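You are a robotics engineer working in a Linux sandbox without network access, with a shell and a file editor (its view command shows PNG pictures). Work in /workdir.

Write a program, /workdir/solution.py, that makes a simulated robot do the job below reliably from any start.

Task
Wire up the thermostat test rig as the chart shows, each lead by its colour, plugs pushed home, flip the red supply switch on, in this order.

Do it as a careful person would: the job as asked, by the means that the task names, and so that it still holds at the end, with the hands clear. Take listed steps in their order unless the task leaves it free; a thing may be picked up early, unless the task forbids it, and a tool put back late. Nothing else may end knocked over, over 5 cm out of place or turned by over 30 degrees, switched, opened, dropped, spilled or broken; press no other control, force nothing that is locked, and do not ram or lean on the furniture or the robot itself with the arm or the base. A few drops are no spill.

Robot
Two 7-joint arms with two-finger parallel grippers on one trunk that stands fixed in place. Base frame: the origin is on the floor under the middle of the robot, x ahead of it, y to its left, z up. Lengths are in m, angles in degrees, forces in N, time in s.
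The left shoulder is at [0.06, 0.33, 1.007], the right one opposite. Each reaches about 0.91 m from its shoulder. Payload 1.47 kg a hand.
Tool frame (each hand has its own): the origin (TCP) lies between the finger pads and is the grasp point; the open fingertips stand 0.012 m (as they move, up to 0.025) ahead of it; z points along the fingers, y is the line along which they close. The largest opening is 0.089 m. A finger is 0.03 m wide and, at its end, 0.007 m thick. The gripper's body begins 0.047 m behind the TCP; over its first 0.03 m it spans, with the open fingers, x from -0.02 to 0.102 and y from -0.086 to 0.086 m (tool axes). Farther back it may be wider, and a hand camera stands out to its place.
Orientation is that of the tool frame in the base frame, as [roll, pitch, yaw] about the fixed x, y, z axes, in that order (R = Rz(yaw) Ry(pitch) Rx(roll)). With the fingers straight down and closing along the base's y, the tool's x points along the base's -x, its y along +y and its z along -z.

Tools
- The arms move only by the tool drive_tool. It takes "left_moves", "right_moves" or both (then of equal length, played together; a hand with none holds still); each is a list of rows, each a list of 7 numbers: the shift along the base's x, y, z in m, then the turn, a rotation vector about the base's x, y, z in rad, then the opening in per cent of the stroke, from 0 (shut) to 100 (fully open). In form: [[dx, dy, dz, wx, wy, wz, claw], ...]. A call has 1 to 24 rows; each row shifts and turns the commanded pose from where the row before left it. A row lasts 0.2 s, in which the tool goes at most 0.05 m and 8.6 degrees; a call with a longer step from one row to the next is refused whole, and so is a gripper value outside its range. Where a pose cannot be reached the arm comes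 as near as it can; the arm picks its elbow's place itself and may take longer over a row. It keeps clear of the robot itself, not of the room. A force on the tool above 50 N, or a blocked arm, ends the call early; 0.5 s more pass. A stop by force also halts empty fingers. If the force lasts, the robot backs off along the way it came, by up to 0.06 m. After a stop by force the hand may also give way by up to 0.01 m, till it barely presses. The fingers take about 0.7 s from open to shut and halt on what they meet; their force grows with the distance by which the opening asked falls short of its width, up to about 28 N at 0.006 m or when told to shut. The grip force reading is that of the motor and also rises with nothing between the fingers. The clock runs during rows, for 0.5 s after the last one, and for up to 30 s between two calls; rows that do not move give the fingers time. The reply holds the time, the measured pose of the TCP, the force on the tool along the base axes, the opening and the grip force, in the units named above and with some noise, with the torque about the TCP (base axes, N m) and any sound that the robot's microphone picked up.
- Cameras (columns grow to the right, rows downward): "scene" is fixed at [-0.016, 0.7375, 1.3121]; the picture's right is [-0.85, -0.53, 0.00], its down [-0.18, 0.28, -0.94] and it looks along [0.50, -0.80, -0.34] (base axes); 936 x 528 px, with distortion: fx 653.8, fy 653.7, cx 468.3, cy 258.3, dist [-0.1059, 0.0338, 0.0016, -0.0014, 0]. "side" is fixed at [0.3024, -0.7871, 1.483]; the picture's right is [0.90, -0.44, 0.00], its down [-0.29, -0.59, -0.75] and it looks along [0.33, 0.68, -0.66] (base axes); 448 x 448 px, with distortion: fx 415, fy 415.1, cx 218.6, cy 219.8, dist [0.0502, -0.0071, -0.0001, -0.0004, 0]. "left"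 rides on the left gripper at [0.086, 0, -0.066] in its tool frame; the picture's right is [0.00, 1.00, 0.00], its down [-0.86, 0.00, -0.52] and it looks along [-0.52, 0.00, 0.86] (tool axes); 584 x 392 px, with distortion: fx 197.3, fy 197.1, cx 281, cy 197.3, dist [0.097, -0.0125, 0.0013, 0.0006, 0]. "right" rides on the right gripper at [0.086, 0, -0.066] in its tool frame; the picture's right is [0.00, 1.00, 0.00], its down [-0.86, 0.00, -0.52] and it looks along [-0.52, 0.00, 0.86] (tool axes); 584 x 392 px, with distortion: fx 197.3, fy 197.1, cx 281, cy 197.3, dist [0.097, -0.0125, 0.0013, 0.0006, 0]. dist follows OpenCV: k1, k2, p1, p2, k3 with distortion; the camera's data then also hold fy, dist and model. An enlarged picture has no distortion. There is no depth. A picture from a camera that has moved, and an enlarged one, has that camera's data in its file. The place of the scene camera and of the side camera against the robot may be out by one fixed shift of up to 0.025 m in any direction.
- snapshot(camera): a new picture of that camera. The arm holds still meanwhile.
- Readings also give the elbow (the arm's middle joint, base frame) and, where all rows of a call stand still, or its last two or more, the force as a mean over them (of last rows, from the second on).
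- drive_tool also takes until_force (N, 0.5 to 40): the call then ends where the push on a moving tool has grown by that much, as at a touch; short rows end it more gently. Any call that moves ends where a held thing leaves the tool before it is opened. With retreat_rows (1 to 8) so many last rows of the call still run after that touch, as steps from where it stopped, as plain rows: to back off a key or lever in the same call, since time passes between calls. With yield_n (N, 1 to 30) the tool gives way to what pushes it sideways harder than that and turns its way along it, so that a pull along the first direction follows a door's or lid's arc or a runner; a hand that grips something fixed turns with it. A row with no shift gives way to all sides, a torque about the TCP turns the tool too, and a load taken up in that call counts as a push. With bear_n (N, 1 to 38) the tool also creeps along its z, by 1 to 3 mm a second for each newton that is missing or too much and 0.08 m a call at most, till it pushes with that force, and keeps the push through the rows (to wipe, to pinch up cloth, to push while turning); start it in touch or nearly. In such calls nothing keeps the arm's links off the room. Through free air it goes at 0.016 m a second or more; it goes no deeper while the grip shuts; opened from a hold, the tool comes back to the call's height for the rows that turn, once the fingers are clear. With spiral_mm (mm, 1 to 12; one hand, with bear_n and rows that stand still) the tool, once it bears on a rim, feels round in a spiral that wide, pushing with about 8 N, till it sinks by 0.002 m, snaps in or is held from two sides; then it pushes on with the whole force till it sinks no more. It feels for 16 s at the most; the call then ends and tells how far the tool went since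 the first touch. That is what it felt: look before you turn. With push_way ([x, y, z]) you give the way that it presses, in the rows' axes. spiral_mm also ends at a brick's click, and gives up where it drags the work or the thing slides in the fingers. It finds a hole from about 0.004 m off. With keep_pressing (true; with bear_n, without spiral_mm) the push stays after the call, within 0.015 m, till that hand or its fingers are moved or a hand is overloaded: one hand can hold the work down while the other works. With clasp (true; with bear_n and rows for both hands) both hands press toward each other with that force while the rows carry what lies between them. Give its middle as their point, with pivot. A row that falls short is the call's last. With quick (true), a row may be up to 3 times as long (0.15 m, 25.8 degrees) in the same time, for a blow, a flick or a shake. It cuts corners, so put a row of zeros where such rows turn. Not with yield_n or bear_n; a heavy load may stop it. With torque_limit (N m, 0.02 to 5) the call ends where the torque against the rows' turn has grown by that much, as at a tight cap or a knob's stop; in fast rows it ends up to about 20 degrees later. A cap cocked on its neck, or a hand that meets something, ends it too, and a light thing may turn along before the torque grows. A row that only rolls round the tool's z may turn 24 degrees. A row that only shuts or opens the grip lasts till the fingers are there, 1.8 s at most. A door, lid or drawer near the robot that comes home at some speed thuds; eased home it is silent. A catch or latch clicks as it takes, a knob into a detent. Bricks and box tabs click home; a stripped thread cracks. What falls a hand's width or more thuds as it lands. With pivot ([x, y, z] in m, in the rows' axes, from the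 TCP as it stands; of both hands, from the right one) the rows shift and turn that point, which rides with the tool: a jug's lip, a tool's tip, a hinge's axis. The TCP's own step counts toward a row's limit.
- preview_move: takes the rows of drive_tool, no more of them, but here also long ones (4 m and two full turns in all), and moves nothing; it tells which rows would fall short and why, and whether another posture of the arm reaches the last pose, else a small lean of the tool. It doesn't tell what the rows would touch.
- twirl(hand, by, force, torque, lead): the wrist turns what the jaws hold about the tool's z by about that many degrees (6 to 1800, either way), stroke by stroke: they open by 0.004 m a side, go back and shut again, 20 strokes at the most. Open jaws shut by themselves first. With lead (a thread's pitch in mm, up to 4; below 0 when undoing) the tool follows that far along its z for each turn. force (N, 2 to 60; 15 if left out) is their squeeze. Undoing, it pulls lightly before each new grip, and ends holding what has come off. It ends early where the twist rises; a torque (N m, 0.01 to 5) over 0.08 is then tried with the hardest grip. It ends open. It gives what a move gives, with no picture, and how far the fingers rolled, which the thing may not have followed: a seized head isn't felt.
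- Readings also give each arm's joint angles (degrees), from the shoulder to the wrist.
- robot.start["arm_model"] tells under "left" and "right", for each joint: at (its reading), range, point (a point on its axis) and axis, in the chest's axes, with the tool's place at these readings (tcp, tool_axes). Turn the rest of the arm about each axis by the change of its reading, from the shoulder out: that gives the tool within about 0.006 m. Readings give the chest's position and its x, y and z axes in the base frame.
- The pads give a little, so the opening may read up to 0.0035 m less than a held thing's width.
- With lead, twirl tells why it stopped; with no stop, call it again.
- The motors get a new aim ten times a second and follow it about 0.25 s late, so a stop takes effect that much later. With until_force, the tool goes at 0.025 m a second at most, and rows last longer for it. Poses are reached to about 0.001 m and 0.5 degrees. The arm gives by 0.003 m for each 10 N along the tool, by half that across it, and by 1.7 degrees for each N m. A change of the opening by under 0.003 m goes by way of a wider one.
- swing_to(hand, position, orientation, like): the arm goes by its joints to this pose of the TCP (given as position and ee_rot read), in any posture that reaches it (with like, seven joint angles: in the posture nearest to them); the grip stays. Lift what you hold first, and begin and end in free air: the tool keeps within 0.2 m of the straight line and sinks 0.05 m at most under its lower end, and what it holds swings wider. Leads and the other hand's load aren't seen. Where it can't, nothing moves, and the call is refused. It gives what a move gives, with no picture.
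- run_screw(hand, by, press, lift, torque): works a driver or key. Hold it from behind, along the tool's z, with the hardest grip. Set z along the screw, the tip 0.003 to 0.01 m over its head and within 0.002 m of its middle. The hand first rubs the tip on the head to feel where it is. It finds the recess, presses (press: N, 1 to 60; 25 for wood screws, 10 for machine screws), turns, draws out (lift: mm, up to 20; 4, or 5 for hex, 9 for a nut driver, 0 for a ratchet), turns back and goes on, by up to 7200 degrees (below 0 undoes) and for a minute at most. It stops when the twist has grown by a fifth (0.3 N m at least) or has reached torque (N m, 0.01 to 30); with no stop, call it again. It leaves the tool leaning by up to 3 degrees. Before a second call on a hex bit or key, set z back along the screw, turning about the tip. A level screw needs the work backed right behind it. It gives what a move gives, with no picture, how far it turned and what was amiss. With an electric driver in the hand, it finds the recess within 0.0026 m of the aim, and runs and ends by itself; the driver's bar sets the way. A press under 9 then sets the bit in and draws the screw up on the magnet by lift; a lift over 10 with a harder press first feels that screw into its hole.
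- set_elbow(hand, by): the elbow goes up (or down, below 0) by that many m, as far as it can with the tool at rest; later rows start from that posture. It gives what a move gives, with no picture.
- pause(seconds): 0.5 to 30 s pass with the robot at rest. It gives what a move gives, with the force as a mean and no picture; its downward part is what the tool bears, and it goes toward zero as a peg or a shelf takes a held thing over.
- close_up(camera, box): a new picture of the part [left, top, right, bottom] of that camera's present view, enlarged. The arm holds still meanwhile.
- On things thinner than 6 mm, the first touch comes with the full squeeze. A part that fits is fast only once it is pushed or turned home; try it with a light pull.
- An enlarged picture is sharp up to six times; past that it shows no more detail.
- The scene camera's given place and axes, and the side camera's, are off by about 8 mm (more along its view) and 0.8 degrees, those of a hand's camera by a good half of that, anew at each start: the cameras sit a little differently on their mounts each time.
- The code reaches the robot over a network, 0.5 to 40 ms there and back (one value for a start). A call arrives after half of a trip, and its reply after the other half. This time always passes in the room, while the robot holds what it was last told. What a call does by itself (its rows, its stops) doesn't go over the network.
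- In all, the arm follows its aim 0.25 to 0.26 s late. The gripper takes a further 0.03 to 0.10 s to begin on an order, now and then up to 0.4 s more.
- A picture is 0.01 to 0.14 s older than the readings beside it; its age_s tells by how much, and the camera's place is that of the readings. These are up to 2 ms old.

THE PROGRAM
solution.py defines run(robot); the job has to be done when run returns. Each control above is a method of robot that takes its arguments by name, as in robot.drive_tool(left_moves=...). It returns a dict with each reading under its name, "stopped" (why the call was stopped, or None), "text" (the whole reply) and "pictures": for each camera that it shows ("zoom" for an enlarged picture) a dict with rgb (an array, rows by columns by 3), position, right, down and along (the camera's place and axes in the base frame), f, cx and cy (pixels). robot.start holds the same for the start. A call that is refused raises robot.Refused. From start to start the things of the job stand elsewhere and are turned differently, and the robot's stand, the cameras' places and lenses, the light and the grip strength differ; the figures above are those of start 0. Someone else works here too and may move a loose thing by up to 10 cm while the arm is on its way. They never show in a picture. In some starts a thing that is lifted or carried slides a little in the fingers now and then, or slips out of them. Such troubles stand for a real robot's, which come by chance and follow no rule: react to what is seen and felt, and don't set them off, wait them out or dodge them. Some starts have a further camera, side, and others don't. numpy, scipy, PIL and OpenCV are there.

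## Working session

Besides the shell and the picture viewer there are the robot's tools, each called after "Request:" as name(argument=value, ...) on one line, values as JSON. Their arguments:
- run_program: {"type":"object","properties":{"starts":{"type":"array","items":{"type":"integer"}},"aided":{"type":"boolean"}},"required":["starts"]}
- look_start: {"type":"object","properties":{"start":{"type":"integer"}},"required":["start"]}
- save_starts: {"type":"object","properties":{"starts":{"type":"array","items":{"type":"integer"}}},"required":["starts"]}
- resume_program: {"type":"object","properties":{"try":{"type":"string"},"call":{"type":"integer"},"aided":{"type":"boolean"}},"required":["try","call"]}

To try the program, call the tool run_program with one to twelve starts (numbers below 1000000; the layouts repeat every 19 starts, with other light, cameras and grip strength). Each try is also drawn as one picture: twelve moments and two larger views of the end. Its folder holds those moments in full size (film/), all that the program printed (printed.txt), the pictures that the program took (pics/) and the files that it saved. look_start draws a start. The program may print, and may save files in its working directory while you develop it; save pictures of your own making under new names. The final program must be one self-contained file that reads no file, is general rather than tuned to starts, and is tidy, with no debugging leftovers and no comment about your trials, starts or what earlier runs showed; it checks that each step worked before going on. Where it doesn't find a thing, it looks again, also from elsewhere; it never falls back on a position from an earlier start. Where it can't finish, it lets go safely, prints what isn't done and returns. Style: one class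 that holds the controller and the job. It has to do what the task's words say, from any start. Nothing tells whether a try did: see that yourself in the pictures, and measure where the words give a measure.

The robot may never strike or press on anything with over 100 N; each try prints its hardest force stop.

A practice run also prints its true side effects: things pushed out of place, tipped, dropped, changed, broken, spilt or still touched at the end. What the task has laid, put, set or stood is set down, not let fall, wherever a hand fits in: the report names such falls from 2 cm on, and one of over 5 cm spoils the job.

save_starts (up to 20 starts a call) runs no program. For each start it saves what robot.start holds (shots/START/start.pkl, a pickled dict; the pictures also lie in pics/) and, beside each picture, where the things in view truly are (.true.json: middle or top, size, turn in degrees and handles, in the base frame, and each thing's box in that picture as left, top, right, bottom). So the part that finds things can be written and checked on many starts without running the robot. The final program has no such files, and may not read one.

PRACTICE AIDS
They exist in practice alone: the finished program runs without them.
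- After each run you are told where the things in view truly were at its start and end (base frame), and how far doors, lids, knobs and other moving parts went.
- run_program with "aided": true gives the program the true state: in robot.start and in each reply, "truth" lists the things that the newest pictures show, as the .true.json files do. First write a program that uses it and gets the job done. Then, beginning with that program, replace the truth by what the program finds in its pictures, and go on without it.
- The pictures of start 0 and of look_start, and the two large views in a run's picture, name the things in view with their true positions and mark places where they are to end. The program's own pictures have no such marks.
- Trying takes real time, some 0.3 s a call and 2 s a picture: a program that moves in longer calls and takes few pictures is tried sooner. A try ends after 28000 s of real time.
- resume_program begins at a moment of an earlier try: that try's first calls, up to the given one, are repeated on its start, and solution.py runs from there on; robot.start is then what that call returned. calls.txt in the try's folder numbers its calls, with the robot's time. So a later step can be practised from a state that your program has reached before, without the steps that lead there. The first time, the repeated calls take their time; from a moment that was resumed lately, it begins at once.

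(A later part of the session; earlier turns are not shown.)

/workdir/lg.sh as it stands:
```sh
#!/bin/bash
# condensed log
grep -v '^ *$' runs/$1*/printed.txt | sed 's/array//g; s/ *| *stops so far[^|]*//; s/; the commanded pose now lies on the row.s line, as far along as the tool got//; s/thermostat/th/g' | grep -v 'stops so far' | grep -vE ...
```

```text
                                                                                                                                                                                                                                                                                                                                                                                                                                                                                                                                                                                                                                                                                                                                                                                                                                                                                                                                                                                                                                                                                                                                                                                                                                                                                                                                                                                                                                                                                                                                                                                                                                                                                                                                                                                                                                                                                                                                                                                                                                                                                                                      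                                                                                                                                                                                                                                                                                                                                                                                                    
RESULT home 10 switch True tries [1, 1, 1, 4, 3, 1, 3, 1, 2, 1] pics 124

start 73: the program ran to its end; ended at 935 s after 634 calls; force stops 0; side effects: none; picture: runs/022_start73/film.png
truly, at the start (base frame, m): red lead middle [0.655, -0.168, 0.743]; red plug middle [0.68, 0.05, 0.746], turned 5.0 degrees; red plug middle [0.629, -0.387, 0.746], turned 178.0 degrees; white lead middle [0.492, -0.25, 0.743]; white plug middle [0.483, -0.027, 0.746], turned 106.0 degrees; white plug middle [0.5, -0.472, 0.746], turned 98.0 degrees; orange lead middle [0.581, -0.197, 0.745]; orange plug middle [0.593, 0.021, 0.746], turned 138.0 degrees; orange plug middle [0.601, -0.415, 0.747], turned 102.0 degrees; blue lead middle [0.657, -0.285, 0.743]; blue plug middle [0.666, -0.065, 0.746], turned 91.0 degrees; blue plug middle [0.64, -0.504, 0.746], turned 121.0 degrees; green lead middle [0.586, -0.279, 0.743]; green plug middle [0.606, -0.061, 0.746], turned 170.0 degrees; green plug middle [0.568, -0.497, 0.746], turned 133.0 degrees; red supply switch middle [0.759, 0.028, 0.825], turned to -12.0 degrees (shut -12.0, open 12.0)
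truly, at the end (base frame, m): red lead middle [0.615, -0.026, 0.761]; red plug middle [0.714, 0.028, 0.786], turned -93.0 degrees; red plug middle [0.715, -0.129, 0.786], turned -10.0 degrees; white lead middle [0.606, -0.101, 0.762]; white plug middle [0.717, -0.063, 0.786], turned 105.0 degrees; white plug middle [0.717, -0.162, 0.786], turned -31.0 degrees; orange lead middle [0.608, -0.274, 0.764]; orange plug middle [0.715, -0.194, 0.786], turned -113.0 degrees; orange plug middle [0.715, -0.332, 0.785], turned -3.0 degrees; blue lead middle [0.609, -0.322, 0.761]; blue plug middle [0.715, -0.228, 0.786], turned 152.0 degrees; blue plug middle [0.715, -0.415, 0.785], turned 20.0 degrees; green lead middle [0.622, -0.354, 0.765]; green plug middle [0.715, -0.261, 0.786], turned -179.0 degrees; green plug middle [0.715, -0.492, 0.786], turned 70.0 degrees; red supply switch middle [0.761, 0.028, 0.825], turned to 12.0 degrees (shut -12.0, open 12.0)
truly, parts that move: red supply switch turns from -12 (shut) to 12 (open) degrees: -12 at the start, -12 to 12 on the way, 12 at the end
                                                                                                                                                                                                                                                                                                                                                                                                                                                                                                                                                                                                                                                                                                                                                                                                                                                                                                                                                                                                                                                                                                                                                                                                                                                                                                                                        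                                                                                                                                                                                                                                                                                                                                                                                                                                                                                                                                                                                                                                                                                                                                                                                                                                                                                                                                                                                                                                                                                                                                                                                  
RESULT home 10 switch True tries [1, 2, 1, 2, 3, 1, 2, 1, 1, 1] pics 118

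start 87: the program ran to its end; ended at 764 s after 512 calls; force stops 0; side effects: none; picture: runs/022_start87/film.png
truly, at the start (base frame, m): red lead middle [0.517, -0.114, 0.743]; red plug middle [0.513, 0.106, 0.746], turned 99.0 degrees; red plug middle [0.521, -0.334, 0.746], turned 115.0 degrees; white lead middle [0.39, -0.102, 0.743]; white plug middle [0.397, 0.121, 0.746], turned 102.0 degrees; white plug middle [0.382, -0.324, 0.746], turned 94.0 degrees; orange lead middle [0.487, -0.1, 0.744]; orange plug middle [0.485, 0.119, 0.746], turned 68.0 degrees; orange plug middle [0.467, -0.319, 0.746], turned 130.0 degrees; blue lead middle [0.58, -0.057, 0.743]; blue plug middle [0.583, 0.163, 0.746], turned 115.0 degrees; blue plug middle [0.577, -0.277, 0.746], turned 113.0 degrees; green lead middle [0.474, -0.188, 0.743]; green plug middle [0.452, 0.029, 0.746], turned 118.0 degrees; green plug middle [0.506, -0.404, 0.746], turned 120.0 degrees; red supply switch middle [0.659, 0.128, 0.825], turned to -12.0 degrees (shut -12.0, open 12.0)
truly, at the end (base frame, m): red lead middle [0.509, 0.066, 0.762]; red plug middle [0.615, 0.128, 0.786], turned 162.0 degrees; red plug middle [0.615, -0.029, 0.786], turned 2.0 degrees; white lead middle [0.501, -0.014, 0.763]; white plug middle [0.617, 0.037, 0.786], turned -164.0 degrees; white plug middle [0.618, -0.062, 0.786], turned 58.0 degrees; orange lead middle [0.505, -0.154, 0.761]; orange plug middle [0.615, -0.095, 0.786], turned 178.0 degrees; orange plug middle [0.615, -0.232, 0.785], turned 15.0 degrees; blue lead middle [0.508, -0.217, 0.762]; blue plug middle [0.615, -0.128, 0.786], turned -78.0 degrees; blue plug middle [0.615, -0.315, 0.786], turned 8.0 degrees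; green lead middle [0.513, -0.272, 0.765]; green plug middle [0.615, -0.161, 0.786], turned -118.0 degrees; green plug middle [0.615, -0.392, 0.786], turned -30.0 degrees; red supply switch middle [0.661, 0.128, 0.825], turned to 12.0 degrees (shut -12.0, open 12.0)
truly, parts that move: red supply switch turns from -12 (shut) to 12 (open) degrees: -12 at the start, -12 to 12 on the way, 12 at the end
                                                                                                                                                                                                                                                                                                                                                                                                                                                                                                                                                                                                                                                                                                                                                                                                                                                                                                                                                                                                                                                                                                                                                                                                                                                                                                                                                                                                                                                                                                                                                                                                                                                                                                                                                                                                                                                                                                                                                                                                                                                                        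                                                                                                                                                                                                                                                                                                                                                                                                                                                   
RESULT home 10 switch True tries [1, 1, 1, 1, 2, 1, 1, 2, 2, 1] pics 98
```

```bash
cd /workdir && ./lg.sh 022_start71 'mouth|chart|check_hold|FORCE|cable shift|stops so|grips|_examine|end for|plan to|survey' 300 | awk '/plug for PROBE with/{p=1} p' | sed 's/.nose.: 0.004, //' | cut -c1-170 | grep -v "_seating \(red\|blue\|green\|orange\)" | head -60
```

```text
[ 504.4 s] taking the white plug for PROBE with the left hand
    closed True width 0.0125 off [-0.1  1.3  0.1] [ 0.   0.2 -0.2] F [-0.2, 0.5, 0.3] grip 28.0
    push False went [15.3 -0.8 -1.4] F [-2.0, 0.4, 0.3] w 0.0125 j [  27.   50.    6.   71.   -9.   54. -144.]
    push False went [ 0.3 -0.   0.2] F [-2.7, 0.5, -0.9] w 0.0125 j [  27.   50.    6.   70.   -9.   55. -144.]
     v063_seating white at [-18.  131.8  -0. ] shift [-3.  -0.2 -0. ] turn [0.5 0.  0.2] rise -0.0 sup 1.00 1.00
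     v064_seating white at [-18.  131.9   0. ] shift [-3.  -0.1  0. ] turn [0.3 0.  0.3] rise -0.0 sup 1.00 1.00
[ 560.8 s] pressing the plug in PROBE home
    closed True width 0.0124 off [-0.   0.3  0.1] [-0.2 -0.1 -0.1] F [0.9, 0.0, -0.3] grip 28.1
    push False went [ 0.4 -0.1  0.3] F [-2.5, -1.3, 0.3] w 0.0124 j [  26.   45.    5.   81.  -10.   48. -145.]
     v065_seating white at [-17.6 132.    0. ] shift [-2.6 -0.   0. ] turn [0.6 0.  0.3] rise -0.0 sup 1.00 1.00
     v066_seating white at [-17.6 132.   -0. ] shift [-2.6 -0.  -0. ] turn [0.4 0.1 0.2] rise -0.1 sup 1.00 1.00
[ 579.0 s] pressing the plug in PROBE home
    closed True width 0.0126 off [-0.7 -0.1  0.4] [-0.1  0.2 -0.3] F [2.2, 2.9, 0.6] grip 27.8
    push False went [0.7 0.2 0.4] F [-3.2, 1.4, 1.8] w 0.0126 j [  24.   45.    7.   80.  -12.   49. -144.]
     v067_seating white at [-17.7 131.9   0. ] shift [-2.7 -0.1  0. ] turn [-0.2  0.   0.3] rise -0.0 sup 1.00 1.00
     v068_seating white at [-17.9 132.1   0. ] shift [-2.9  0.1  0. ] turn [-0.4  0.1  0.4] rise -0.1 sup 1.00 1.00
[ 597.1 s] pressing the plug in PROBE home
    closed True width 0.0123 off [-0.7 -0.5 -0.2] [ 0.3 -0.1  0. ] F [-1.7, 1.8, -0.3] grip 27.7
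    push False went [ 0.4  0.2 -0.6] F [-2.6, 1.0, 1.7] w 0.0123 j [  23.   45.    8.   82.  -13.   47. -144.]
     v069_seating white at [-17.5 131.9   0. ] shift [-2.5 -0.1  0. ] turn [-0.3  0.   0.5] rise -0.0 sup 1.00 1.00
     v070_seating white at [-17.8 131.9   0. ] shift [-2.8 -0.1  0. ] turn [-0.2  0.   0.5] rise -0.0 sup 1.00 1.00
[ 613.9 s] pressing the plug in PROBE home
    closed True width 0.0127 off [-0.6  0.2 -0.6] [-0.  -0.1  0. ] F [0.3, 0.1, 0.5] grip 25.8
    push False went [0.3 0.2 0.2] F [-3.6, -1.5, 1.2] w 0.0127 j [  22.   45.   10.   81.  -14.   49. -143.]
     v071_seating white at [-17.8 132.    0. ] shift [-2.8 -0.   0. ] turn [-0.   0.   0.4] rise -0.0 sup 1.00 1.00
     v072_seating white at [-17.9 132.    0. ] shift [-2.9  0.   0. ] turn [-0.1  0.1  0.4] rise -0.1 sup 1.00 1.00
[ 631.7 s] pressing the plug in PROBE home
    closed True width 0.0127 off [-0.5 -0.6  0.8] [-0.  -0.1  0.2] F [-1.7, -0.6, 1.8] grip 28.0
    push False went [0.7 0.6 0.1] F [-2.9, -0.3, 2.5] w 0.0127 j [  21.   45.   11.   81.  -15.   49. -142.]
     v073_seating white at [-18.  131.9   0. ] shift [-3.  -0.1  0. ] turn [0.2 0.  0.5] rise -0.0 sup 1.00 1.00
     v074_seating white at [-17.8 131.8   0. ] shift [-2.8 -0.2  0. ] turn [0.3 0.  0.5] rise -0.0 sup 1.00 1.00
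[ 647.6 s] pressing the plug in PROBE home
    closed True width 0.0127 off [ 0.2  0.2 -0.4] [-0.2  0.  -0.1] F [-0.5, -1.4, -0.3] grip 27.5
    push False went [0.3 0.2 0.3] F [-2.4, -1.9, 2.3] w 0.0127 j [  20.   46.   12.   80.  -16.   49. -142.]
     v075_seating white at [-17.5 132.1   0. ] shift [-2.5  0.1  0. ] turn [0.4 0.  0.4] rise -0.0 sup 1.00 1.00
     v076_seating white at [-17.8 132.    0. ] shift [-2.8  0.   0. ] turn [0.1 0.  0.4] rise -0.0 sup 1.00 1.00
[ 666.2 s] pressing the plug in PROBE home
    closed True width 0.0122 off [ 0.7 -0.2 -0.5] [ 0.1  0.2 -0.3] F [0.4, -0.8, 0.2] grip 28.4
    push False went [0.5 0.2 0.3] F [-1.8, 0.0, -0.5] w 0.0122 j [  20.   46.   13.   80.  -18.   49. -141.]
     v077_seating white at [-17.4 132.1   0. ] shift [-2.4  0.1  0. ] turn [0.2 0.  0.2] rise -0.0 sup 1.00 1.00
[ 685.3 s] taking the white plug for th PROBE with the right hand
    closed True width 0.0124 off [ 0.5  0.3 -0.6] [-0.   0.2  0.3] F [0.3, 1.0, 0.0] grip 27.3
    push True went [19.7  0.4 -0.8] F [-0.9, 1.1, -2.9] w 0.0124 j [  11.   40.   12.   89.  -12.   47. -152.]
     v083_seating white at [-14.8  33.1   0. ] shift [0.2 0.1 0. ] turn [-0.1  0.  -0.2] rise -0.0 sup 1.00 1.00
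[ 736.3 s] the white plug is home in th PROBE
    draws 11 [(([-121.7,   44.4]), 63, ([-147.5,  146. ])), (([-116.7,   53.2]), 61, ([-165.6,  126.2]))]
[ 746.8 s] drawing the orange lead into the open with the left hand
    closed True width 0.0027 off [0.2 0.8 0.7] [ 0.   0.1 -0.1] F [1.0, -0.5, 0.4] grip 28.1
    lower from [-147.9  146.5   20.7] w 0.0027 F [0.1, 0.1, 0.2]
    shed [ 62. -22. -33.]
[ 783.7 s] taking the orange plug for HEATER with the right hand
    closed True width 0.0125 off [-0.4 -0.6  0.3] [ 0.4 -0.  -0. ] F [0.9, 0.4, 0.7] grip 28.3
    push True went [15.5 -0.8 -1.2] F [-0.1, -1.0, -1.5] w 0.0125 j [ -19.   36.   27.  100.  -23.   44. -160.]
[ 832.2 s] the orange plug is home in HEATER
[ 836.6 s] taking the blue plug for FAN with the right hand
    closed True width 0.0125 off [0.1 0.3 0.4] [0.1 0.3 0. ] F [0.3, -0.2, 0.6] grip 28.3
    push True went [14.3  0.3 -1.1] F [-1.6, 0.5, -1.5] w 0.0125 j [ -23.   34.   22.  101.  -18.   42. -172.]
[ 874.6 s] the blue plug is home in FAN
[ 880.6 s] taking the green plug for ALARM with the right hand
    closed True width 0.0125 off [-0.  -0.7  1.3] [-0.2 -0.1  0.3] F [0.3, 0.7, -0.1] grip 28.1
```

```bash
cd /workdir && ./lg.sh 022_start66 'mouth|chart|FORCE|cable shift|stops so|grips|end for|plan to|_seating|shed' 300 | awk '/plug for PROBE with/{p=1} p' | sed 's/.nose.: 0.004, //' | cut -c1-150 | head -75
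```

```text
[ 473.1 s] taking the white plug for PROBE with the left hand
     v063_examine white at [-182.2  255.2  -39.8] shift [-0.8 -1.   0.2] turn [ 2.2 -1.8  2.8] rise 0.8 sup 0.94 0.90
    closed True width 0.0124 off [ 0.9  0.3 -0.8] [ 0.2  0.  -0.1] F [-0.7, -0.2, 0.1] grip 27.8
     v064_check_hold white at [-45.3 132.8  -0.6] shift [ 0.8  0.2 -0.2] turn [0.1 1.4 0.1] rise -1.2 sup 1.00 1.00
    push True went [17.3 -0.5  0.2] F [-1.4, 0.3, -0.6] w 0.0124 j [  20.   30.   -1.  104.   -1.   42. -159.]
[ 521.7 s] the white plug is home in PROBE
  survey v066 t=528.7 try 0: r L432 ; o L438 (-213,-186,-99); g L444 (-129,-267,-54); b L438 ; w L450 (-229,-198,-93)
    draws 25 [(([-223. , -148.9]), 82, ([-111.2, -131.6])), (([-221.6, -138.9]), 83, ([ -93.1, -131.6]))]
[ 528.7 s] drawing the white lead into the open with the right hand
[ 544.4 s] something lies under the fingers
    closed False width 0.0165 off [1.2 2.  6.3] [-0.3  0.2 -0.4] F [-1.0, -0.8, 2.1] grip 0.1
  survey v069 t=550.0 try 1: r L408 ; o L426 (-213,-187,-99); g L432 (-128,-267,-56); b L420 ; w L432 (-229,-197,-95)
    draws 26 [(([-222.1, -146.1]), 82, ([-111.2, -131.6])), (([-185.8,  -13.3]), 66, ([-75. , 185.7]))]
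[ 550.0 s] drawing the white lead into the open with the right hand
[ 562.8 s] something lies under the fingers
    closed False width 0.0162 off [1.3 1.4 6.2] [ 0.1 -0.  -0.2] F [0.3, -0.3, 1.8] grip 0.0
  survey v072 t=568.4 try 2: r L438 ; o L438 (-212,-187,-99); g L450 (-129,-268,-52); b L450 ; w L462 (-230,-198,-93)
[ 568.4 s] taking the white plug for th PROBE with the right hand
     v075_examine white at [-230.9 -199.3  -40.2] shift [ 1.6 -0.8  0. ] turn [-0.3  0.8 -3.7] rise -2.4 sup 0.83 0.95
[ 583.4 s] something lies under the fingers
    closed False width 0.0178 off [ 0.  -1.5  7.4] [-0.   0.2  0. ] F [-0.3, 0.4, 0.4] grip 0.0
  survey v080 t=616.6 try 3: r L432 ; o L438 (-212,-187,-98); g L444 (-129,-268,-55); b L444 ; w L450 (-229,-198,-93)
    draws 25 [(([-222.5, -145.7]), 82, ([-111.2, -131.6])), (([-190. ,  -21.8]), 64, ([-75. , 165.9]))]
[ 616.6 s] drawing the white lead into the open with the right hand
[ 632.5 s] something lies under the fingers
    closed False width 0.0164 off [1.6 1.2 5.8] [-0.2  0.2 -0. ] F [-0.1, 0.2, 0.4] grip 0.1
  survey v083 t=638.2 try 4: r L432 ; o L438 (-212,-187,-100); g L444 (-128,-268,-54); b L438 ; w L450 (-228,-198,-92)
    draws 25 [(([-222.3, -148.8]), 82, ([-111.2, -131.6])), (([-175.2,   12. ]), 76, ([-93.1, 185.7]))]
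[ 638.2 s] drawing the white lead into the open with the right hand
[ 652.5 s] something lies under the fingers
    closed False width 0.0173 off [1.6 1.5 7.1] [-0.2 -0.2  0.1] F [-0.7, 0.5, 1.5] grip 0.1
  survey v086 t=658.3 try 5: r L414 ; o L432 (-213,-188,-99); g L432 (-128,-268,-57); b L420 ; w L432 (-229,-198,-95)
[ 658.3 s] taking the white plug for th PROBE with the right hand
     v089_examine white at [-231.  -199.1  -40.1] shift [ 1.6 -2.  -0. ] turn [-2.7  2.  -2. ] rise -2.4 sup 0.81 0.95
[ 675.1 s] something lies under the fingers
    closed False width 0.0176 off [-0.   0.6  7.2] [0.1 0.1 0.3] F [0.3, 0.1, 0.1] grip 0.1
  survey v090 t=681.6 try 6: r L438 ; o L438 (-213,-188,-98); g L450 (-129,-268,-52); b L450 ; w L462 (-229,-198,-91)
    draws 25 [(([-178.5,    3.6]), 70, ([-75. , 185.7])), (([-175.3,   13.2]), 74, ([-75. , 185.7]))]
[ 688.4 s] drawing the white lead into the open with the left hand
    closed True width 0.0027 off [ 1.3 -0.7  3.3] [0.2 0.3 0.2] F [0.3, 0.2, -0.6] grip 27.9
    lower from [-75.4 186.4  18.6] w 0.0027 F [0.0, -0.6, -0.6]
      >> 723.3 travel heard: pop
[ 742.7 s] there is no plug in PROBE
  survey v098 t=756.5 try 7: r L426 ; o L438 (-205,-163,-81); g L444 (-150,-235,-65); b L444 ; w L456 (-205,40,-109) (-175,-48,-64)
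[ 756.5 s] taking the white plug for th PROBE with the right hand
     v101_examine white at [-175.1  -47.8  -38.1] shift [0.2 0.4 2. ] turn [12.3  1.4 -2.6] rise -1.6 sup 0.96 0.96
    closed True width 0.0121 off [ 0.1 -0.  -0.8] [-0.1 -0.1 -0. ] F [-0.2, 0.0, 0.4] grip 28.2
     v102_check_hold white at [-45.6  32.6  -1.4] shift [-0.4 -0.1 -1.2] turn [0.4 1.5 0.1] rise -1.3 sup 0.99 1.00
    push False went [5.  0.8 0. ] F [0.2, -1.2, 1.5] w 0.0121 j [  34.   42.    2.   86.   -7.   47. -140.]
     v103_check_hold white at [-45.6  33.7  -0.7] shift [-0.5  0.3 -1. ] turn [-0.5  1.1  0.2] rise -0.5 sup 1.00 1.00
    push True went [17.9 -1.6  0.5] F [-2.1, -1.3, -0.4] w 0.0121 j [  32.   44.    3.   82.   -8.   49. -141.]
[ 811.2 s] the white plug is home in th PROBE
  survey v105 t=818.3 try 1: r L408 ; o L432 (-205,-163,-82); g L438 (-149,-235,-67); b L420 ; w L426 (-143,62,-75)
    draws 19 [(([-237.2,  135.6]), -106, ([-183.8,   27.1])), (([-220.3,  104.7]), -31, ([-129.4,    7.2]))]
[ 818.3 s] drawing the white lead into the open with the left hand
    closed True width 0.0028 off [-1.6 -0.4  0.1] [-0.1 -0.3  0.4] F [1.3, -0.1, -0.1] grip 27.9
    lower from [-184.2   27.8   20. ] w 0.0028 F [0.6, -0.1, 0.6]
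  survey v109 t=859.0 try 2: r L432 ; o L438 (-225,-152,-86); g L450 (-161,-223,-59); b L450 ; w L438 (-149,-2,-68)
    draws 18 [(([-165. ,   49.6]), 118, ([-220. ,  126.2])), (([-201. ,   13.2]), -24, ([-111.2,    7.2]))]
[ 859.0 s] drawing the white lead into the open with the left hand
    closed True width 0.0026 off [ 1.2 -2.1 -0.3] [-0.2  0.1 -0.1] F [0.2, -0.2, -0.2] grip 27.9
    lower from [-220.6  126.7   19. ] w 0.0026 F [-0.4, -0.1, -0.5]
  survey v115 t=906.4 try 3: r L426 ; o L432 (-225,-153,-86); g L444 (-161,-223,-60); b L444 ; w L438 (-189,54,-101)
[ 913.7 s] taking the white plug for PROBE with the right hand
     v118_examine white at [-190.4   48.8  -37.6] shift [ 5.1 -1.   2.4] turn [-2.7  4.4 -5.7] rise -6.0 sup 0.55 0.55
     v118_examine white at [-190.4   48.8  -37.6] shift [ 5.1 -1.   2.4] turn [-2.7  4.4 -5.7] rise -6.0 sup 0.55 0.55
[ 920.8 s] the white plug does not lie as it seemed to
  survey v119 t=933.4 try 4: r L426 ; o L432 (-225,-153,-86); g L444 (-161,-223,-59); b L438 ; w L438 (-188,53,-103)
    draws 20 [(([-176.7,  123.8]), 98, ([-220.,  146.])), (([-176.8,  103.7]), 84, ([-220. ,  126.2]))]
[ 933.4 s] drawing the white lead into the open with the left hand
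    closed True width 0.0026 off [-1.5 -0.6 -0.1] [ 0.   0.2 -0.1] F [0.1, 0.4, -0.4] grip 28.0
    lower from [-219.9  145.8   19. ] w 0.0026 F [-0.6, -0.2, 1.0]
  survey v123 t=971.7 try 5: r L408 ; o L432 (-231,-160,-86); g L438 (-161,-225,-57); b L420 ; w L426 (-203,57,-99)
[ 978.4 s] taking the white plug for PROBE with the right hand
     v126_examine white at [-204.7   54.9  -37.5] shift [ 2.1 -1.2  2.3] turn [3.4 1.7 1. ] rise -1.2 sup 0.68 0.64
```

```bash
cd /workdir; ls; ls runs | tail -20; wc -l core.py devtail.py solution.py
```

```text
base.py
cal.py
cal009.pkl
code1.txt
core.py
core_v1.py
core_v2.py
core_v2drift.py
core_v3.py
core_v5.py
core_v6.py
devtail.py
e1.py
e2.py
e3.py
e4.py
ed.py
exp.py
lg.sh
m.py
mk.py
mont.py
pics
probe_tail.py
runs
shots
show.py
solution.py
start0
t1.py
t10.py
t11.py
t12.py
t13.py
t14.py
t18.py
t19.py
t2.py
t3.py
t4.py
t5.py
t6.py
t7.py
t8.py
t9.py
view
017_start57
017_start59
017_start68
017_start71
017_start90
018_start43
018_start71
019_start71
020_start71
021_start71
022_start109
022_start43
022_start62
022_start66
022_start71
022_start73
022_start75
022_start76
022_start78
022_start87
  1393 core.py
    89 devtail.py
  1482 solution.py
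  2964 total
```

```bash
cd /workdir; sed -n 1,480p core.py
```

```text
"""Wire the thermostat test rig as its chart shows, then switch the supply on.

All places are in the rig's frame: the origin is the mouth of the thermostat's HEAT socket, x points
into the rig, y to the left along the row of sockets and z up. A tool pose is (x, y, z, yaw, pitch,
lean): yaw is the heading of the hand (not wrapped, so it also tells how the wrist is wound), pitch
tips the fingers toward that heading and lean tips them to its left. Lengths are in m, angles in
degrees.
"""
from itertools import product
from types import SimpleNamespace as Record

import cv2
import numpy as np
from scipy.ndimage import gaussian_filter1d
from scipy.optimize import least_squares, minimize
from scipy.spatial import cKDTree
from scipy.spatial.transform import Rotation

# The rig.
SOCKET_Y = {"12 V SUPPLY": 0.223, "PROBE": 0.132, "thermostat POWER": 0.066, "thermostat PROBE": 0.033,
            "thermostat HEAT": 0.0, "thermostat COOL": -0.033, "thermostat ALARM": -0.066,
            "HEATER": -0.137, "FAN": -0.220, "ALARM": -0.297}
CHART_ROWS = [("12 V SUPPLY", "thermostat POWER"), ("PROBE", "thermostat PROBE"), ("thermostat HEAT", "HEATER"),
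              ("thermostat COOL", "FAN"), ("thermostat ALARM", "ALARM")]
CHART_PITCH = 0.034
# In this order the finished loops cover the fewest plugs that still wait, and no two leads are hooked together.
ORDER = ["thermostat ALARM", "thermostat COOL", "thermostat HEAT", "12 V SUPPLY", "thermostat POWER",
         "PROBE", "thermostat PROBE", "HEATER", "FAN", "ALARM"]
TABLE_Z = -0.046
ROCKER_ON = np.array([0.041, 0.223, 0.044])
LAMP = np.array([0.041, 0.251, 0.0325])
SOLIDS = np.array([  # x, y and z ranges: board, supply, probe and cap, thermostat, heater, fan, alarm and beacon
    [-0.007, 0.125, -0.335, 0.287, -0.046, -0.034], [0, 0.105, 0.176, 0.270, -0.034, 0.032],
    [0, 0.055, 0.105, 0.159, -0.034, 0.027], [0.004, 0.050, 0.109, 0.155, 0.027, 0.056],
    [0, 0.100, -0.085, 0.085, -0.034, 0.031], [0, 0.085, -0.171, -0.103, -0.034, 0.047],
    [0, 0.075, -0.255, -0.185, -0.034, 0.030], [0, 0.055, -0.324, -0.269, -0.034, 0.027],
    [0.010, 0.044, -0.313, -0.280, 0.027, 0.070]])
PATCHES = [  # x, y and z ranges with their colour, by which the rig is told from its surroundings
    ((0.010, 0.060), (0.250, 0.262), (0.032, 0.032), (215, 213, 213)),
    ((0.022, 0.038), (0.220, 0.226), (0.042, 0.042), (215, 55, 45)),
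    ((0, 0), (0.190, 0.256), (-0.022, -0.008), (150, 148, 148)),
    ((0.018, 0.036), (0.123, 0.141), (0.052, 0.052), (215, 205, 165)),
    ((0, 0), (0.115, 0.149), (-0.022, -0.008), (165, 148, 108)),
    ((0.028, 0.088), (0.052, 0.075), (0.030, 0.030), (68, 68, 72)),
    ((0.028, 0.088), (-0.075, -0.052), (0.030, 0.030), (68, 68, 72)),
    ((0.062, 0.068), (-0.009, 0.009), (0.034, 0.034), (60, 140, 225)),
    ((0, 0), (-0.072, 0.072), (-0.022, -0.008), (40, 42, 44)),
    ((0, 0), (-0.160, -0.114), (-0.022, -0.008), (85, 85, 88)),
    ((0, 0), (-0.244, -0.196), (-0.022, -0.008), (40, 80, 88)),
    ((0, 0), (-0.314, -0.280), (-0.022, -0.008), (175, 170, 168)),
    ((0.020, 0.028), (-0.301, -0.293), (0.045, 0.058), (205, 125, 30)),
    ((-0.006, -0.006), (-0.320, 0.270), (-0.038, -0.036), (170, 130, 80)),
    ((-0.024, -0.018), (-0.320, 0.270), (-0.046, -0.046), (150, 153, 155))]

# The leads: each colour's hue, its spread and its saturation, and the shape of plugs and cables.
INKS = {"red": (1.0, 12.0, 0.95), "orange": (29.0, 15.0, 0.80), "green": (122.0, 25.0, 0.50), "blue": (221.0, 25.0, 0.75)}
COLOURS = [*INKS, "white"]
PIN = {**dict.fromkeys(INKS, 0.009), "white": 0.014}
BODY = np.array([0.015, 0.0061, 0.0061])  # half sizes
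ROUNDING = 0.0019
CABLE = 0.0046
LEAD = 0.444  # from the centre of one plug to that of the other
SEATED = 0.0025  # a plug that seems to stand out by more than this is not home,
CREEP = 0.0011  # nor is one that has come out by more than this since it was pushed in
LYING_Z = TABLE_Z + BODY[2]
DROOP = 0.185  # length over which a cable comes down from its socket to the table, as seen on the map

# The hands.
HANDS = {"left": 1, "right": -1}
DOWN = np.diag([-1.0, 1.0, -1.0])
LENS = np.array([0.0868, 0.0, -0.066])
STROKE = 0.0889
TIP = 0.025
FINGER = 0.015  # half width
CARRY_Z = 0.007
TUG = 5.0  # a lead that takes more force than this to move is caught

# The map of the table, 1 mm to the pixel, the places from which it is made, the table's corners and those of
# the part where things are laid.
MAP_X = np.arange(-0.330, -0.004, 0.001)
MAP_Y = np.arange(-0.420, 0.380, 0.001)
VANTAGES = [((-0.31, -0.02, 0.33), 6.0), ((-0.23, 0.05, 0.35), -3.0), ((-0.33, -0.09, 0.30), 7.0),
            ((-0.27, -0.02, 0.27), 0.0)]  # the camera's place and the hand's pitch
TABLE = np.array([[-0.275, -0.38], [0.5, 0.305]])
WORK_AREA = np.array([[-0.22, -0.31], [-0.075, 0.265]])


def turn(yaw, pitch=0.0, lean=0.0):
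    """Axes of a thing with that heading, nose raised by pitch and rolled by lean."""
    return Rotation.from_euler("ZXY", [yaw, lean, -pitch], degrees=True).as_matrix()


def tool_axes(pose):
    return turn(*pose[3:]) @ DOWN


def shifted(pose, x=0.0, y=0.0, z=0.0):
    return pose + [x, y, z, 0, 0, 0]


def raised(pose, by):
    """The pose taken up in the plane in which its fingers lean."""
    return shifted(pose, *turn(pose[3], 0.0, pose[5])[:, 2] * by)


def wrap(angle):
    return (angle + 180.0) % 360.0 - 180.0


def length(vectors):
    return np.linalg.norm(vectors, axis=-1)


def unit(vectors):
    return vectors / np.maximum(length(vectors), 1e-9)[..., None]


def grid(xs, ys, zs):
    return np.stack(np.meshgrid(xs, ys, zs, indexing="ij"), axis=-1).squeeze()


def project(view, points):
    """Pixels at which a view shows the points."""
    local = (points - view.eye) @ view.axes
    depth = np.maximum(local[..., 2], 1e-3)
    x, y = local[..., 0] / depth, local[..., 1] / depth
    k1, k2, p1, p2, k3 = view.dist
    r2 = np.minimum(x * x + y * y, 5.0)
    gain = 1 + r2 * (k1 + r2 * (k2 + r2 * k3))
    u = x * gain + 2 * p1 * x * y + p2 * (r2 + 2 * x * x)
    v = y * gain + p1 * (r2 + 2 * y * y) + 2 * p2 * x * y
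    return np.stack([u, v], axis=-1) * view.focal + view.middle


def sample(view, image, points):
    """Values of an image of that view at a two-dimensional array of points; NaN outside it."""
    pixels = project(view, points).astype(np.float32)
    return cv2.remap(image, pixels, None, cv2.INTER_LINEAR, borderValue=(np.nan,) * 4)


def at_height(eye, points, z):
    """The points at height z that an eye sees in line with the given ones."""
    rays = points - eye
    return eye + rays * ((z - eye[2]) / rays[..., 2])[..., None]


def map_points(mask):
    return np.column_stack([MAP_X[rows], MAP_Y[columns], np.full(len(rows), LYING_Z)])


def map_values(image, points):
    cells = ((points[None, :, 1::-1] - [MAP_Y[0], MAP_X[0]]) / 0.001).astype(np.float32)
    return cv2.remap(image, cells, None, cv2.INTER_LINEAR)[0]


def outside(points, area):
    """How far the points lie outside an area, seen from above."""
    return length(points[..., :2] - np.clip(points[..., :2], *area))


def crowding(points, places, radius):
    """How many of the points lie within radius of each place, seen from above."""
    return cKDTree(points[:, :2]).query_ball_point(places[..., :2], radius, return_length=True)


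def likeness(rgb, colour, sheen=0.0):
    """How much each pixel looks like a lead of that colour: 0 to 1, or for white its neutral brightness.

    sheen is the share of its saturation that a colour may have lost to the light from above.
    """
    red, green, blue = np.moveaxis(rgb, -1, 0)
    a, b = red - (green + blue) / 2, (green - blue) * 0.866
    hue, saturation = np.degrees(np.arctan2(b, a)), np.hypot(a, b) / (rgb.mean(axis=-1) * 1.5 + 12)
    if colour == "white":
        return (rgb.mean(axis=-1) * np.clip(1.3 - saturation / 0.25, 0, 1)).astype(np.float32)
    own_hue, spread, own_saturation = INKS[colour]
    near = np.clip(1.5 - np.abs(wrap(hue - own_hue)) / spread, 0, 1)
    return (near * np.clip((saturation / (own_saturation * (1 - sheen)) - 0.2) / 0.6, 0, 1)).astype(np.float32)


def background(image, size=45):
    """The local median of an image with values from 0 to 255."""
    return cv2.medianBlur(np.clip(image, 0, 255).astype(np.uint8), size).astype(np.float32)


class RigWirer:
    """Drives both arms through the job."""

    def __init__(self, robot):
        self.robot = robot
        self.state = dict(robot.start)
        self.rig = np.zeros(4)  # x, y, z and yaw in the base frame
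        self.mount = {hand: np.zeros(6) for hand in HANDS}  # shift and turn of each camera on its hand
        self.tint = {hand: np.ones(3, np.float32) for hand in HANDS}
        self.yaw = {hand: 0.0 for hand in HANDS}
        self.gap = {hand: STROKE for hand in HANDS}
        self.swaying = False  # whether the arms have had no rest since the last move
        self.colour = {}  # socket -> colour of the lead that belongs there
        self.filled = set()  # sockets with a plug in them
        self.home = set()  # those of them whose plug is known to be fully in
        self.seat = {}  # socket -> the hand that pushed its plug home, and where that hand then saw the plug
        self.tries = dict.fromkeys(SOCKET_Y, 0)
        self.balked = {}  # socket -> where its plug lay when a grip on it failed
        self.switched_on = False

    # ---------------------------------------------------------------- moving

    def note(self, text):
        print(f"[{self.state['time']:6.1f} s] {text}")

    def call(self, control, **arguments):
        reply = getattr(self.robot, control)(**arguments)
        self.state.update(reply)
        self.swaying = control in ("drive_tool", "swing_to")
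        return reply

    def heard(self, sound):
        return any("heard" in line and sound in line for line in self.state["text"].splitlines())

    def pose(self, hand):
        back = turn(self.rig[3]).T
        place = back @ (np.array(self.state[f"{hand}_position"]) - self.rig[:3])
        axes = back @ Rotation.from_euler("xyz", self.state[f"{hand}_ee_rot"], degrees=True).as_matrix()
        yaw, lean, dip = Rotation.from_matrix(axes @ DOWN).as_euler("ZXY", degrees=True)
        return np.array([*place, self.yaw[hand] + wrap(yaw - self.yaw[hand]), -dip, lean])

    def width(self, hand):
        return self.state[f"{hand}_grip_width"]

    def is_at(self, hand, goal, within=0.005, angle=3.0):
        error = self.pose(hand) - goal
        return length(error[:3]) < within and np.abs(error[3:]).max() < angle

    def steps(self, start, waypoints, step, swing):
        """Poses from start through the waypoints, at most step and swing apart."""
        poses = [start]
        for goal in waypoints:
            change = np.asarray(goal, float) - poses[-1]
            angle = np.hypot(change[3], change[4]) + abs(change[5])
            count = int(max(1, np.ceil(length(change[:3]) / step), np.ceil(angle / swing)))
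            poses += list(poses[-1] + np.outer(np.arange(1, count + 1) / count, change))
        return poses

    def rows(self, hand, poses):
        base = turn(self.rig[3])
        claw = float(np.clip(100 * self.gap[hand] / STROKE, 0, 100))
        rows = [[*(base @ (b[:3] - a[:3])).tolist(),
                 *(base @ Rotation.from_matrix(tool_axes(b) @ tool_axes(a).T).as_rotvec()).tolist(), claw]
                for a, b in zip(poses, poses[1:])]
        return {f"{hand}_moves": rows}

    def move(self, hand, *waypoints, step=0.045, swing=8.0, rest=0, **options):
        """Takes a hand through the waypoints. Returns why it stopped early, if it did."""
        poses = self.steps(self.pose(hand), waypoints, step, swing)
        poses += poses[-1:] * rest
        for first in range(0, len(poses) - 1, 24):
            part = poses[first:first + 25]
            reply = self.call("drive_tool", **self.rows(hand, part), **options)
            self.yaw[hand] = (part[0][3] + part[-1][3]) / 2
            self.yaw[hand] = self.pose(hand)[3]
            if reply["stopped"]:
                return reply["stopped"]
        return None

    def settle(self, hand, goal):
        """Corrects what is left of the arm's error at a goal."""
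        for _ in range(3):
            if self.is_at(hand, goal, 0.0007, 0.7):
                break
            self.move(hand, goal)

    def set_gap(self, hand, gap):
        self.gap[hand] = gap
        self.move(hand, self.pose(hand), rest=2)

    def reaches(self, hand, waypoints):
        """Whether the hand can go through the waypoints; the other hand is parked for that."""
        self.make_room(hand)
        poses = self.steps(self.pose(hand), waypoints, 0.5, 60.0)
        try:
            return "fall short" not in self.robot.preview_move(**self.rows(hand, poses))["text"]
        except self.robot.Refused:
            return False

    def travel(self, hand, goal):
        """Takes an empty hand up, then to a pose in free air, with the arm in an easy posture."""
        if self.is_at(hand, goal):
            return
        pose = self.pose(hand)
        if pose[2] < 0.04:
            self.move(hand, raised(pose, 0.04 - pose[2]))
        self.gap[hand] = STROKE
        if pose[2] < 0.14 or pose[0] > -0.10 or self.width(hand) < 0.08:
            self.move(hand, [min(pose[0], -0.12), pose[1], max(pose[2], 0.15), *pose[3:5], 0.0])
        side, rig = HANDS[hand], self.rig
        place = rig[:3] + turn(rig[3]) @ goal[:3]
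        bearing = float(np.degrees(np.arctan2(0.33 - side * place[1], place[0] - 0.06)))
        roll = float(np.clip(bearing - 180 + side * (goal[3] + rig[3]), -170, 170))
        angles = Rotation.from_matrix(turn(rig[3]) @ tool_axes(goal)).as_euler("xyz", degrees=True)
        try:
            self.call("swing_to", hand=hand, position=place.tolist(), orientation=angles.tolist(),
                      like=[bearing, -10, 0, 120, 0, 70, roll])
            self.yaw[hand] = goal[3]
        except self.robot.Refused:
            self.move(hand, goal)

    def park(self, hand):
        self.travel(hand, np.array([-0.22, 0.465 * HANDS[hand] - 0.015, 0.20, 70.0 * HANDS[hand], 0.0, 0.0]))

    def make_room(self, hand):
        self.park("right" if hand == "left" else "left")

    def hand_points(self, gap):
        """Points on the outside of a hand, in its tool frame."""
        half = gap / 2
        points = [(x, half + 0.007, z) for x in (-FINGER, FINGER) for z in (TIP, 0.01, -0.005)]
        for t, x in product(np.linspace(0, 1, 14), (-0.009, 0.009)):
            points.append((x, half + 0.0145 + 0.0375 * t, 0.018 - 0.065 * t))
            points.append((x, half + 0.052 - half * t, -0.047 - 0.030 * t))
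        points += [(x * wide, y, z) for x in (-1, 0, 1) for y in (0, 0.025, 0.052)
                   for wide, z in ((0.021, -0.047), (0.030, -0.080), (0.038, -0.115))]
        points += [(x, y, z) for x in (0.070, 0.086, 0.103) for y in (0, 0.015) for z in (-0.049, -0.083)]
        points += [(-0.063, y, -0.080) for y in (0, 0.019)]
        points = np.array(points)
        return np.vstack([points, points * [1, -1, 1]])

    def clearance(self, pose, gap):
        """Distance of the hand from the rig and from the plugs that are in."""
        plugs = [[-0.055, 0, SOCKET_Y[s] - 0.006, SOCKET_Y[s] + 0.006, -0.006, 0.006] for s in self.filled]
        solids = np.vstack([SOLIDS, *plugs])
        points = (pose[:3] + self.hand_points(gap) @ tool_axes(pose).T)[:, None]
        return length(np.maximum(np.maximum(solids[:, ::2] - points, points - solids[:, 1::2]), 0)).min()

    # ---------------------------------------------------------------- looking

    def place_view(self, view):
        """Sets a view's eye and axes in the rig's frame."""
        back, mount = turn(self.rig[3]).T, self.mount[view.hand]
        view.eye = back @ (view.nominal_eye + view.nominal_axes @ mount[:3] - self.rig[:3])
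        view.axes = back @ view.nominal_axes @ Rotation.from_rotvec(mount[3:]).as_matrix()
        return view

    def make_view(self, hand, picture):
        tool = Rotation.from_euler("xyz", self.state[f"{hand}_ee_rot"], degrees=True).as_matrix()
        dist = picture.get("dist")
        view = Record(hand=hand, rgb=picture["rgb"].astype(np.float32) / self.tint[hand],
                      nominal_eye=self.state[f"{hand}_position"] + tool @ LENS,
                      nominal_axes=np.column_stack([picture[key] for key in ("right", "down", "along")]),
                      focal=np.array([picture["f"], picture.get("fy", picture["f"])]),
                      middle=np.array([picture["cx"], picture["cy"]]), dist=np.zeros(5) if dist is None else dist)
        return self.place_view(view)

    def look(self, hand, at=None, span=None):
        """A picture by a hand's camera, once the arm is at rest: all of it, or span pixels wide about a point."""
        if self.swaying:
            self.call("pause", seconds=0.7)
        if at is None:
            return self.make_view(hand, self.call("snapshot", camera=hand)["pictures"][hand])
        first = self.robot.start["pictures"][hand]
        lens, pose = self.make_view(hand, first), self.pose(hand)
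        first_tool = Rotation.from_euler("xyz", self.robot.start[f"{hand}_ee_rot"], degrees=True).as_matrix()
        lens.nominal_axes = turn(self.rig[3]) @ tool_axes(pose) @ first_tool.T @ lens.nominal_axes
        middle = project(self.place_view(lens), np.asarray(at, float))
        size = np.array(first["rgb"].shape[1::-1], float)
        half = size * span / size[0] / 2
        middle = np.clip(middle, half, size - half)
        box = [int(round(edge)) for edge in (*(middle - half), *(middle + half))]
        return self.make_view(hand, self.call("close_up", camera=hand, box=box)["pictures"]["zoom"])

    def balance(self, view):
        """Takes the camera's colour cast out of this view and later ones, by the grey of the table."""
        table = sample(view, view.rgb, grid(np.linspace(-0.24, -0.02, 45), np.linspace(-0.3, 0.26, 60), [TABLE_Z]))
        table = table[np.isfinite(table).all(axis=-1) & (table * self.tint[view.hand] < 250).all(axis=-1)] + 1
        if len(table) > 50:
            cast = np.median(table / table.mean(axis=-1, keepdims=True), axis=0)
            view.rgb /= cast
            self.tint[view.hand] = self.tint[view.hand] * cast
        return view

    def eye_pose(self, eye, yaw=0.0, pitch=0.0, lean=0.0):
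        """The tool pose that puts the hand's camera at a point."""
        return np.array([*(eye - turn(yaw, pitch, lean) @ DOWN @ LENS), yaw, pitch, lean])

    def aimed_pose(self, point, distance, yaw=0.0, pitch=0.0, lean=0.0):
        """The tool pose whose camera has a point in its middle, clear of the fingers."""
        along = turn(yaw, pitch, lean) @ DOWN @ [-0.517, 0.0, 0.856]
        return self.eye_pose(point - distance * along, yaw, pitch, lean)

    # ---------------------------------------------------------------- the rig and its chart

    def match_rig(self, views):
        """The rig's place (x, y, z, yaw) whose patches of colour best fit the views, and how well."""
        points = np.array([p for *ranges, _ in PATCHES for p in (
            np.array(ranges)[:, 0] + np.ptp(ranges, axis=1) * [[0, 0, 0], [1, 0.33, 1], [0, 0.67, 0.5], [1, 1, 0]])])

        def features(rgb):
            log = np.log(rgb + 15)
            mean = log.mean(axis=-1, keepdims=True)
            values = mean + 2.5 * (log - mean)
            values = values - values.mean(axis=-2, keepdims=True)
            values = values.reshape(*values.shape[:-2], -1)
            return values / (length(values)[..., None] + 1.0)

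        wanted = features(np.repeat([patch[3] for patch in PATCHES], 4, axis=0).astype(np.float32))
        images = [cv2.GaussianBlur(view.rgb, (0, 0), 1.2) for view in views]

        def fit(places, yaw):
            spots = (places[:, None] + points @ turn(yaw).T).astype(np.float32)
            return np.mean([features(np.nan_to_num(sample(view, image, spots), nan=120.0)) @ wanted
                            for view, image in zip(views, images)], axis=0)

        found = []
        for z, yaw in product((0.755, 0.785, 0.815), range(-20, 21, 4)):
            places = grid(np.arange(0.48, 0.84, 0.01), np.arange(-0.36, 0.24, 0.012), [z]).reshape(-1, 3)
            scores = fit(places, yaw)
            found.append((scores.max(), [*places[scores.argmax()], yaw]))
        polished = [minimize(lambda p: -fit(p[None, :3], p[3])[0], guess, method="Nelder-Mead", options={
            "initial_simplex": np.vstack([guess, guess + np.diag([0.008, 0.008, 0.008, 2])]), "xatol": 3e-4})
            for _, guess in sorted(found, reverse=True)[:4]]
        best = min(polished, key=lambda result: result.fun)
        return best.x, -best.fun

    def find_rig(self):
        """Finds the rig roughly. Till then, places are in the base frame."""
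        matches = []
        for x, y in ((0.42, -0.04), (0.46, -0.16), (0.38, 0.06)):
            for hand in sorted(HANDS, key=lambda hand: HANDS[hand] * (self.pose(hand)[1] - y)):
                self.move(hand, [x, y + 0.15 * HANDS[hand], 1.06, 0, 14, 0])
            matches.append(self.match_rig([self.look(hand) for hand in HANDS]))
            if matches[-1][1] > 0.6:
                break
        place, score = max(matches, key=lambda match: match[1])
        if score < 0.45:
            raise RuntimeError("the rig was not found")
        self.rig = place

    def find_rings(self, view, sockets, within):
        """Where the view shows the mouths of these sockets, as points on the rig's face."""
        step = 0.00025 if within < 0.01 else 0.0004
        span = np.arange(-within, within + step, step)
        bright = np.log(view.rgb.mean(axis=-1) + 15)
        spokes = np.array([[0, np.cos(a), np.sin(a)] for a in np.radians(np.arange(0, 360, 15))])
        scores = {}
        for socket in sockets:
            radius = 0.0022 if "PROBE" in socket else 0.0032
            spots = grid([0], SOCKET_Y[socket] + span, span)
            contrast = [sample(view, bright, spots + spoke * (radius + 0.0002))
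                        - sample(view, bright, spots + spoke * (radius - 0.0009)) for spoke in spokes]
            surround = [sample(view, bright, spots + spoke * (radius + out)) for spoke in spokes for out in (0.0017, 0.003)]
            if np.isfinite(surround).all():
                lettering = np.maximum(np.std(surround, axis=0) - 0.05, 0) * (within > 0.004)
                scores[socket] = (np.sort(contrast, axis=0)[:16].mean(axis=0) - 2 * lettering, spots, radius)
        if not scores:
            return {}
        slack = np.ones((17, 17), np.uint8)
        together = sum(cv2.dilate(np.minimum(score, 0.4), slack) for score, _, _ in scores.values())
        plateau = cv2.dilate((together > together.max() - 0.02).astype(np.uint8), slack)
        rings = {}
        for socket, (score, spots, radius) in scores.items():
            peak = np.unravel_index(np.argmax(score * plateau), score.shape)
            if score[peak] < 0.15:
                continue
            centre, radii = spots[peak], radius + np.linspace(-0.001, 0.0007, 35)
            for _ in range(3):
                profiles = np.exp(sample(view, bright, centre + spokes[:, None] * radii[:, None]))
                rise = np.maximum(np.nan_to_num(np.gradient(profiles, axis=1)), 0) ** 2 + 1e-9
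                edges = (rise * radii).sum(axis=1) / rise.sum(axis=1)
                centre = centre + 2 * (edges - edges.mean()) @ spokes / len(spokes)
            rings[socket] = centre
        return rings

    def socket_views(self, hand):
        """Views of the row of sockets by a hand's camera, from one side after another."""
        side = HANDS[hand]
        target = np.array([0.0, np.clip(-self.rig[1], 0.075, 0.17) if hand == "left" else -0.04, 0.0])
        self.make_room(hand)
        self.travel(hand, np.array([-0.14, target[1], 0.16, 10.0 * side, 10.0, 0.0]))
        stances = [(0.22, 5, 15, 0), (0.19, 45, 22, 0), (0.19, 0, 28, 0), (0.20, 5, 2, 0), (0.20, 25, 12, 20),
                   (0.20, -15, 18, -15), (0.24, 20, 20, 0), (0.24, 0, 10, 0), (0.21, 25, 30, 0), (0.21, -10, 30, 10)]
```

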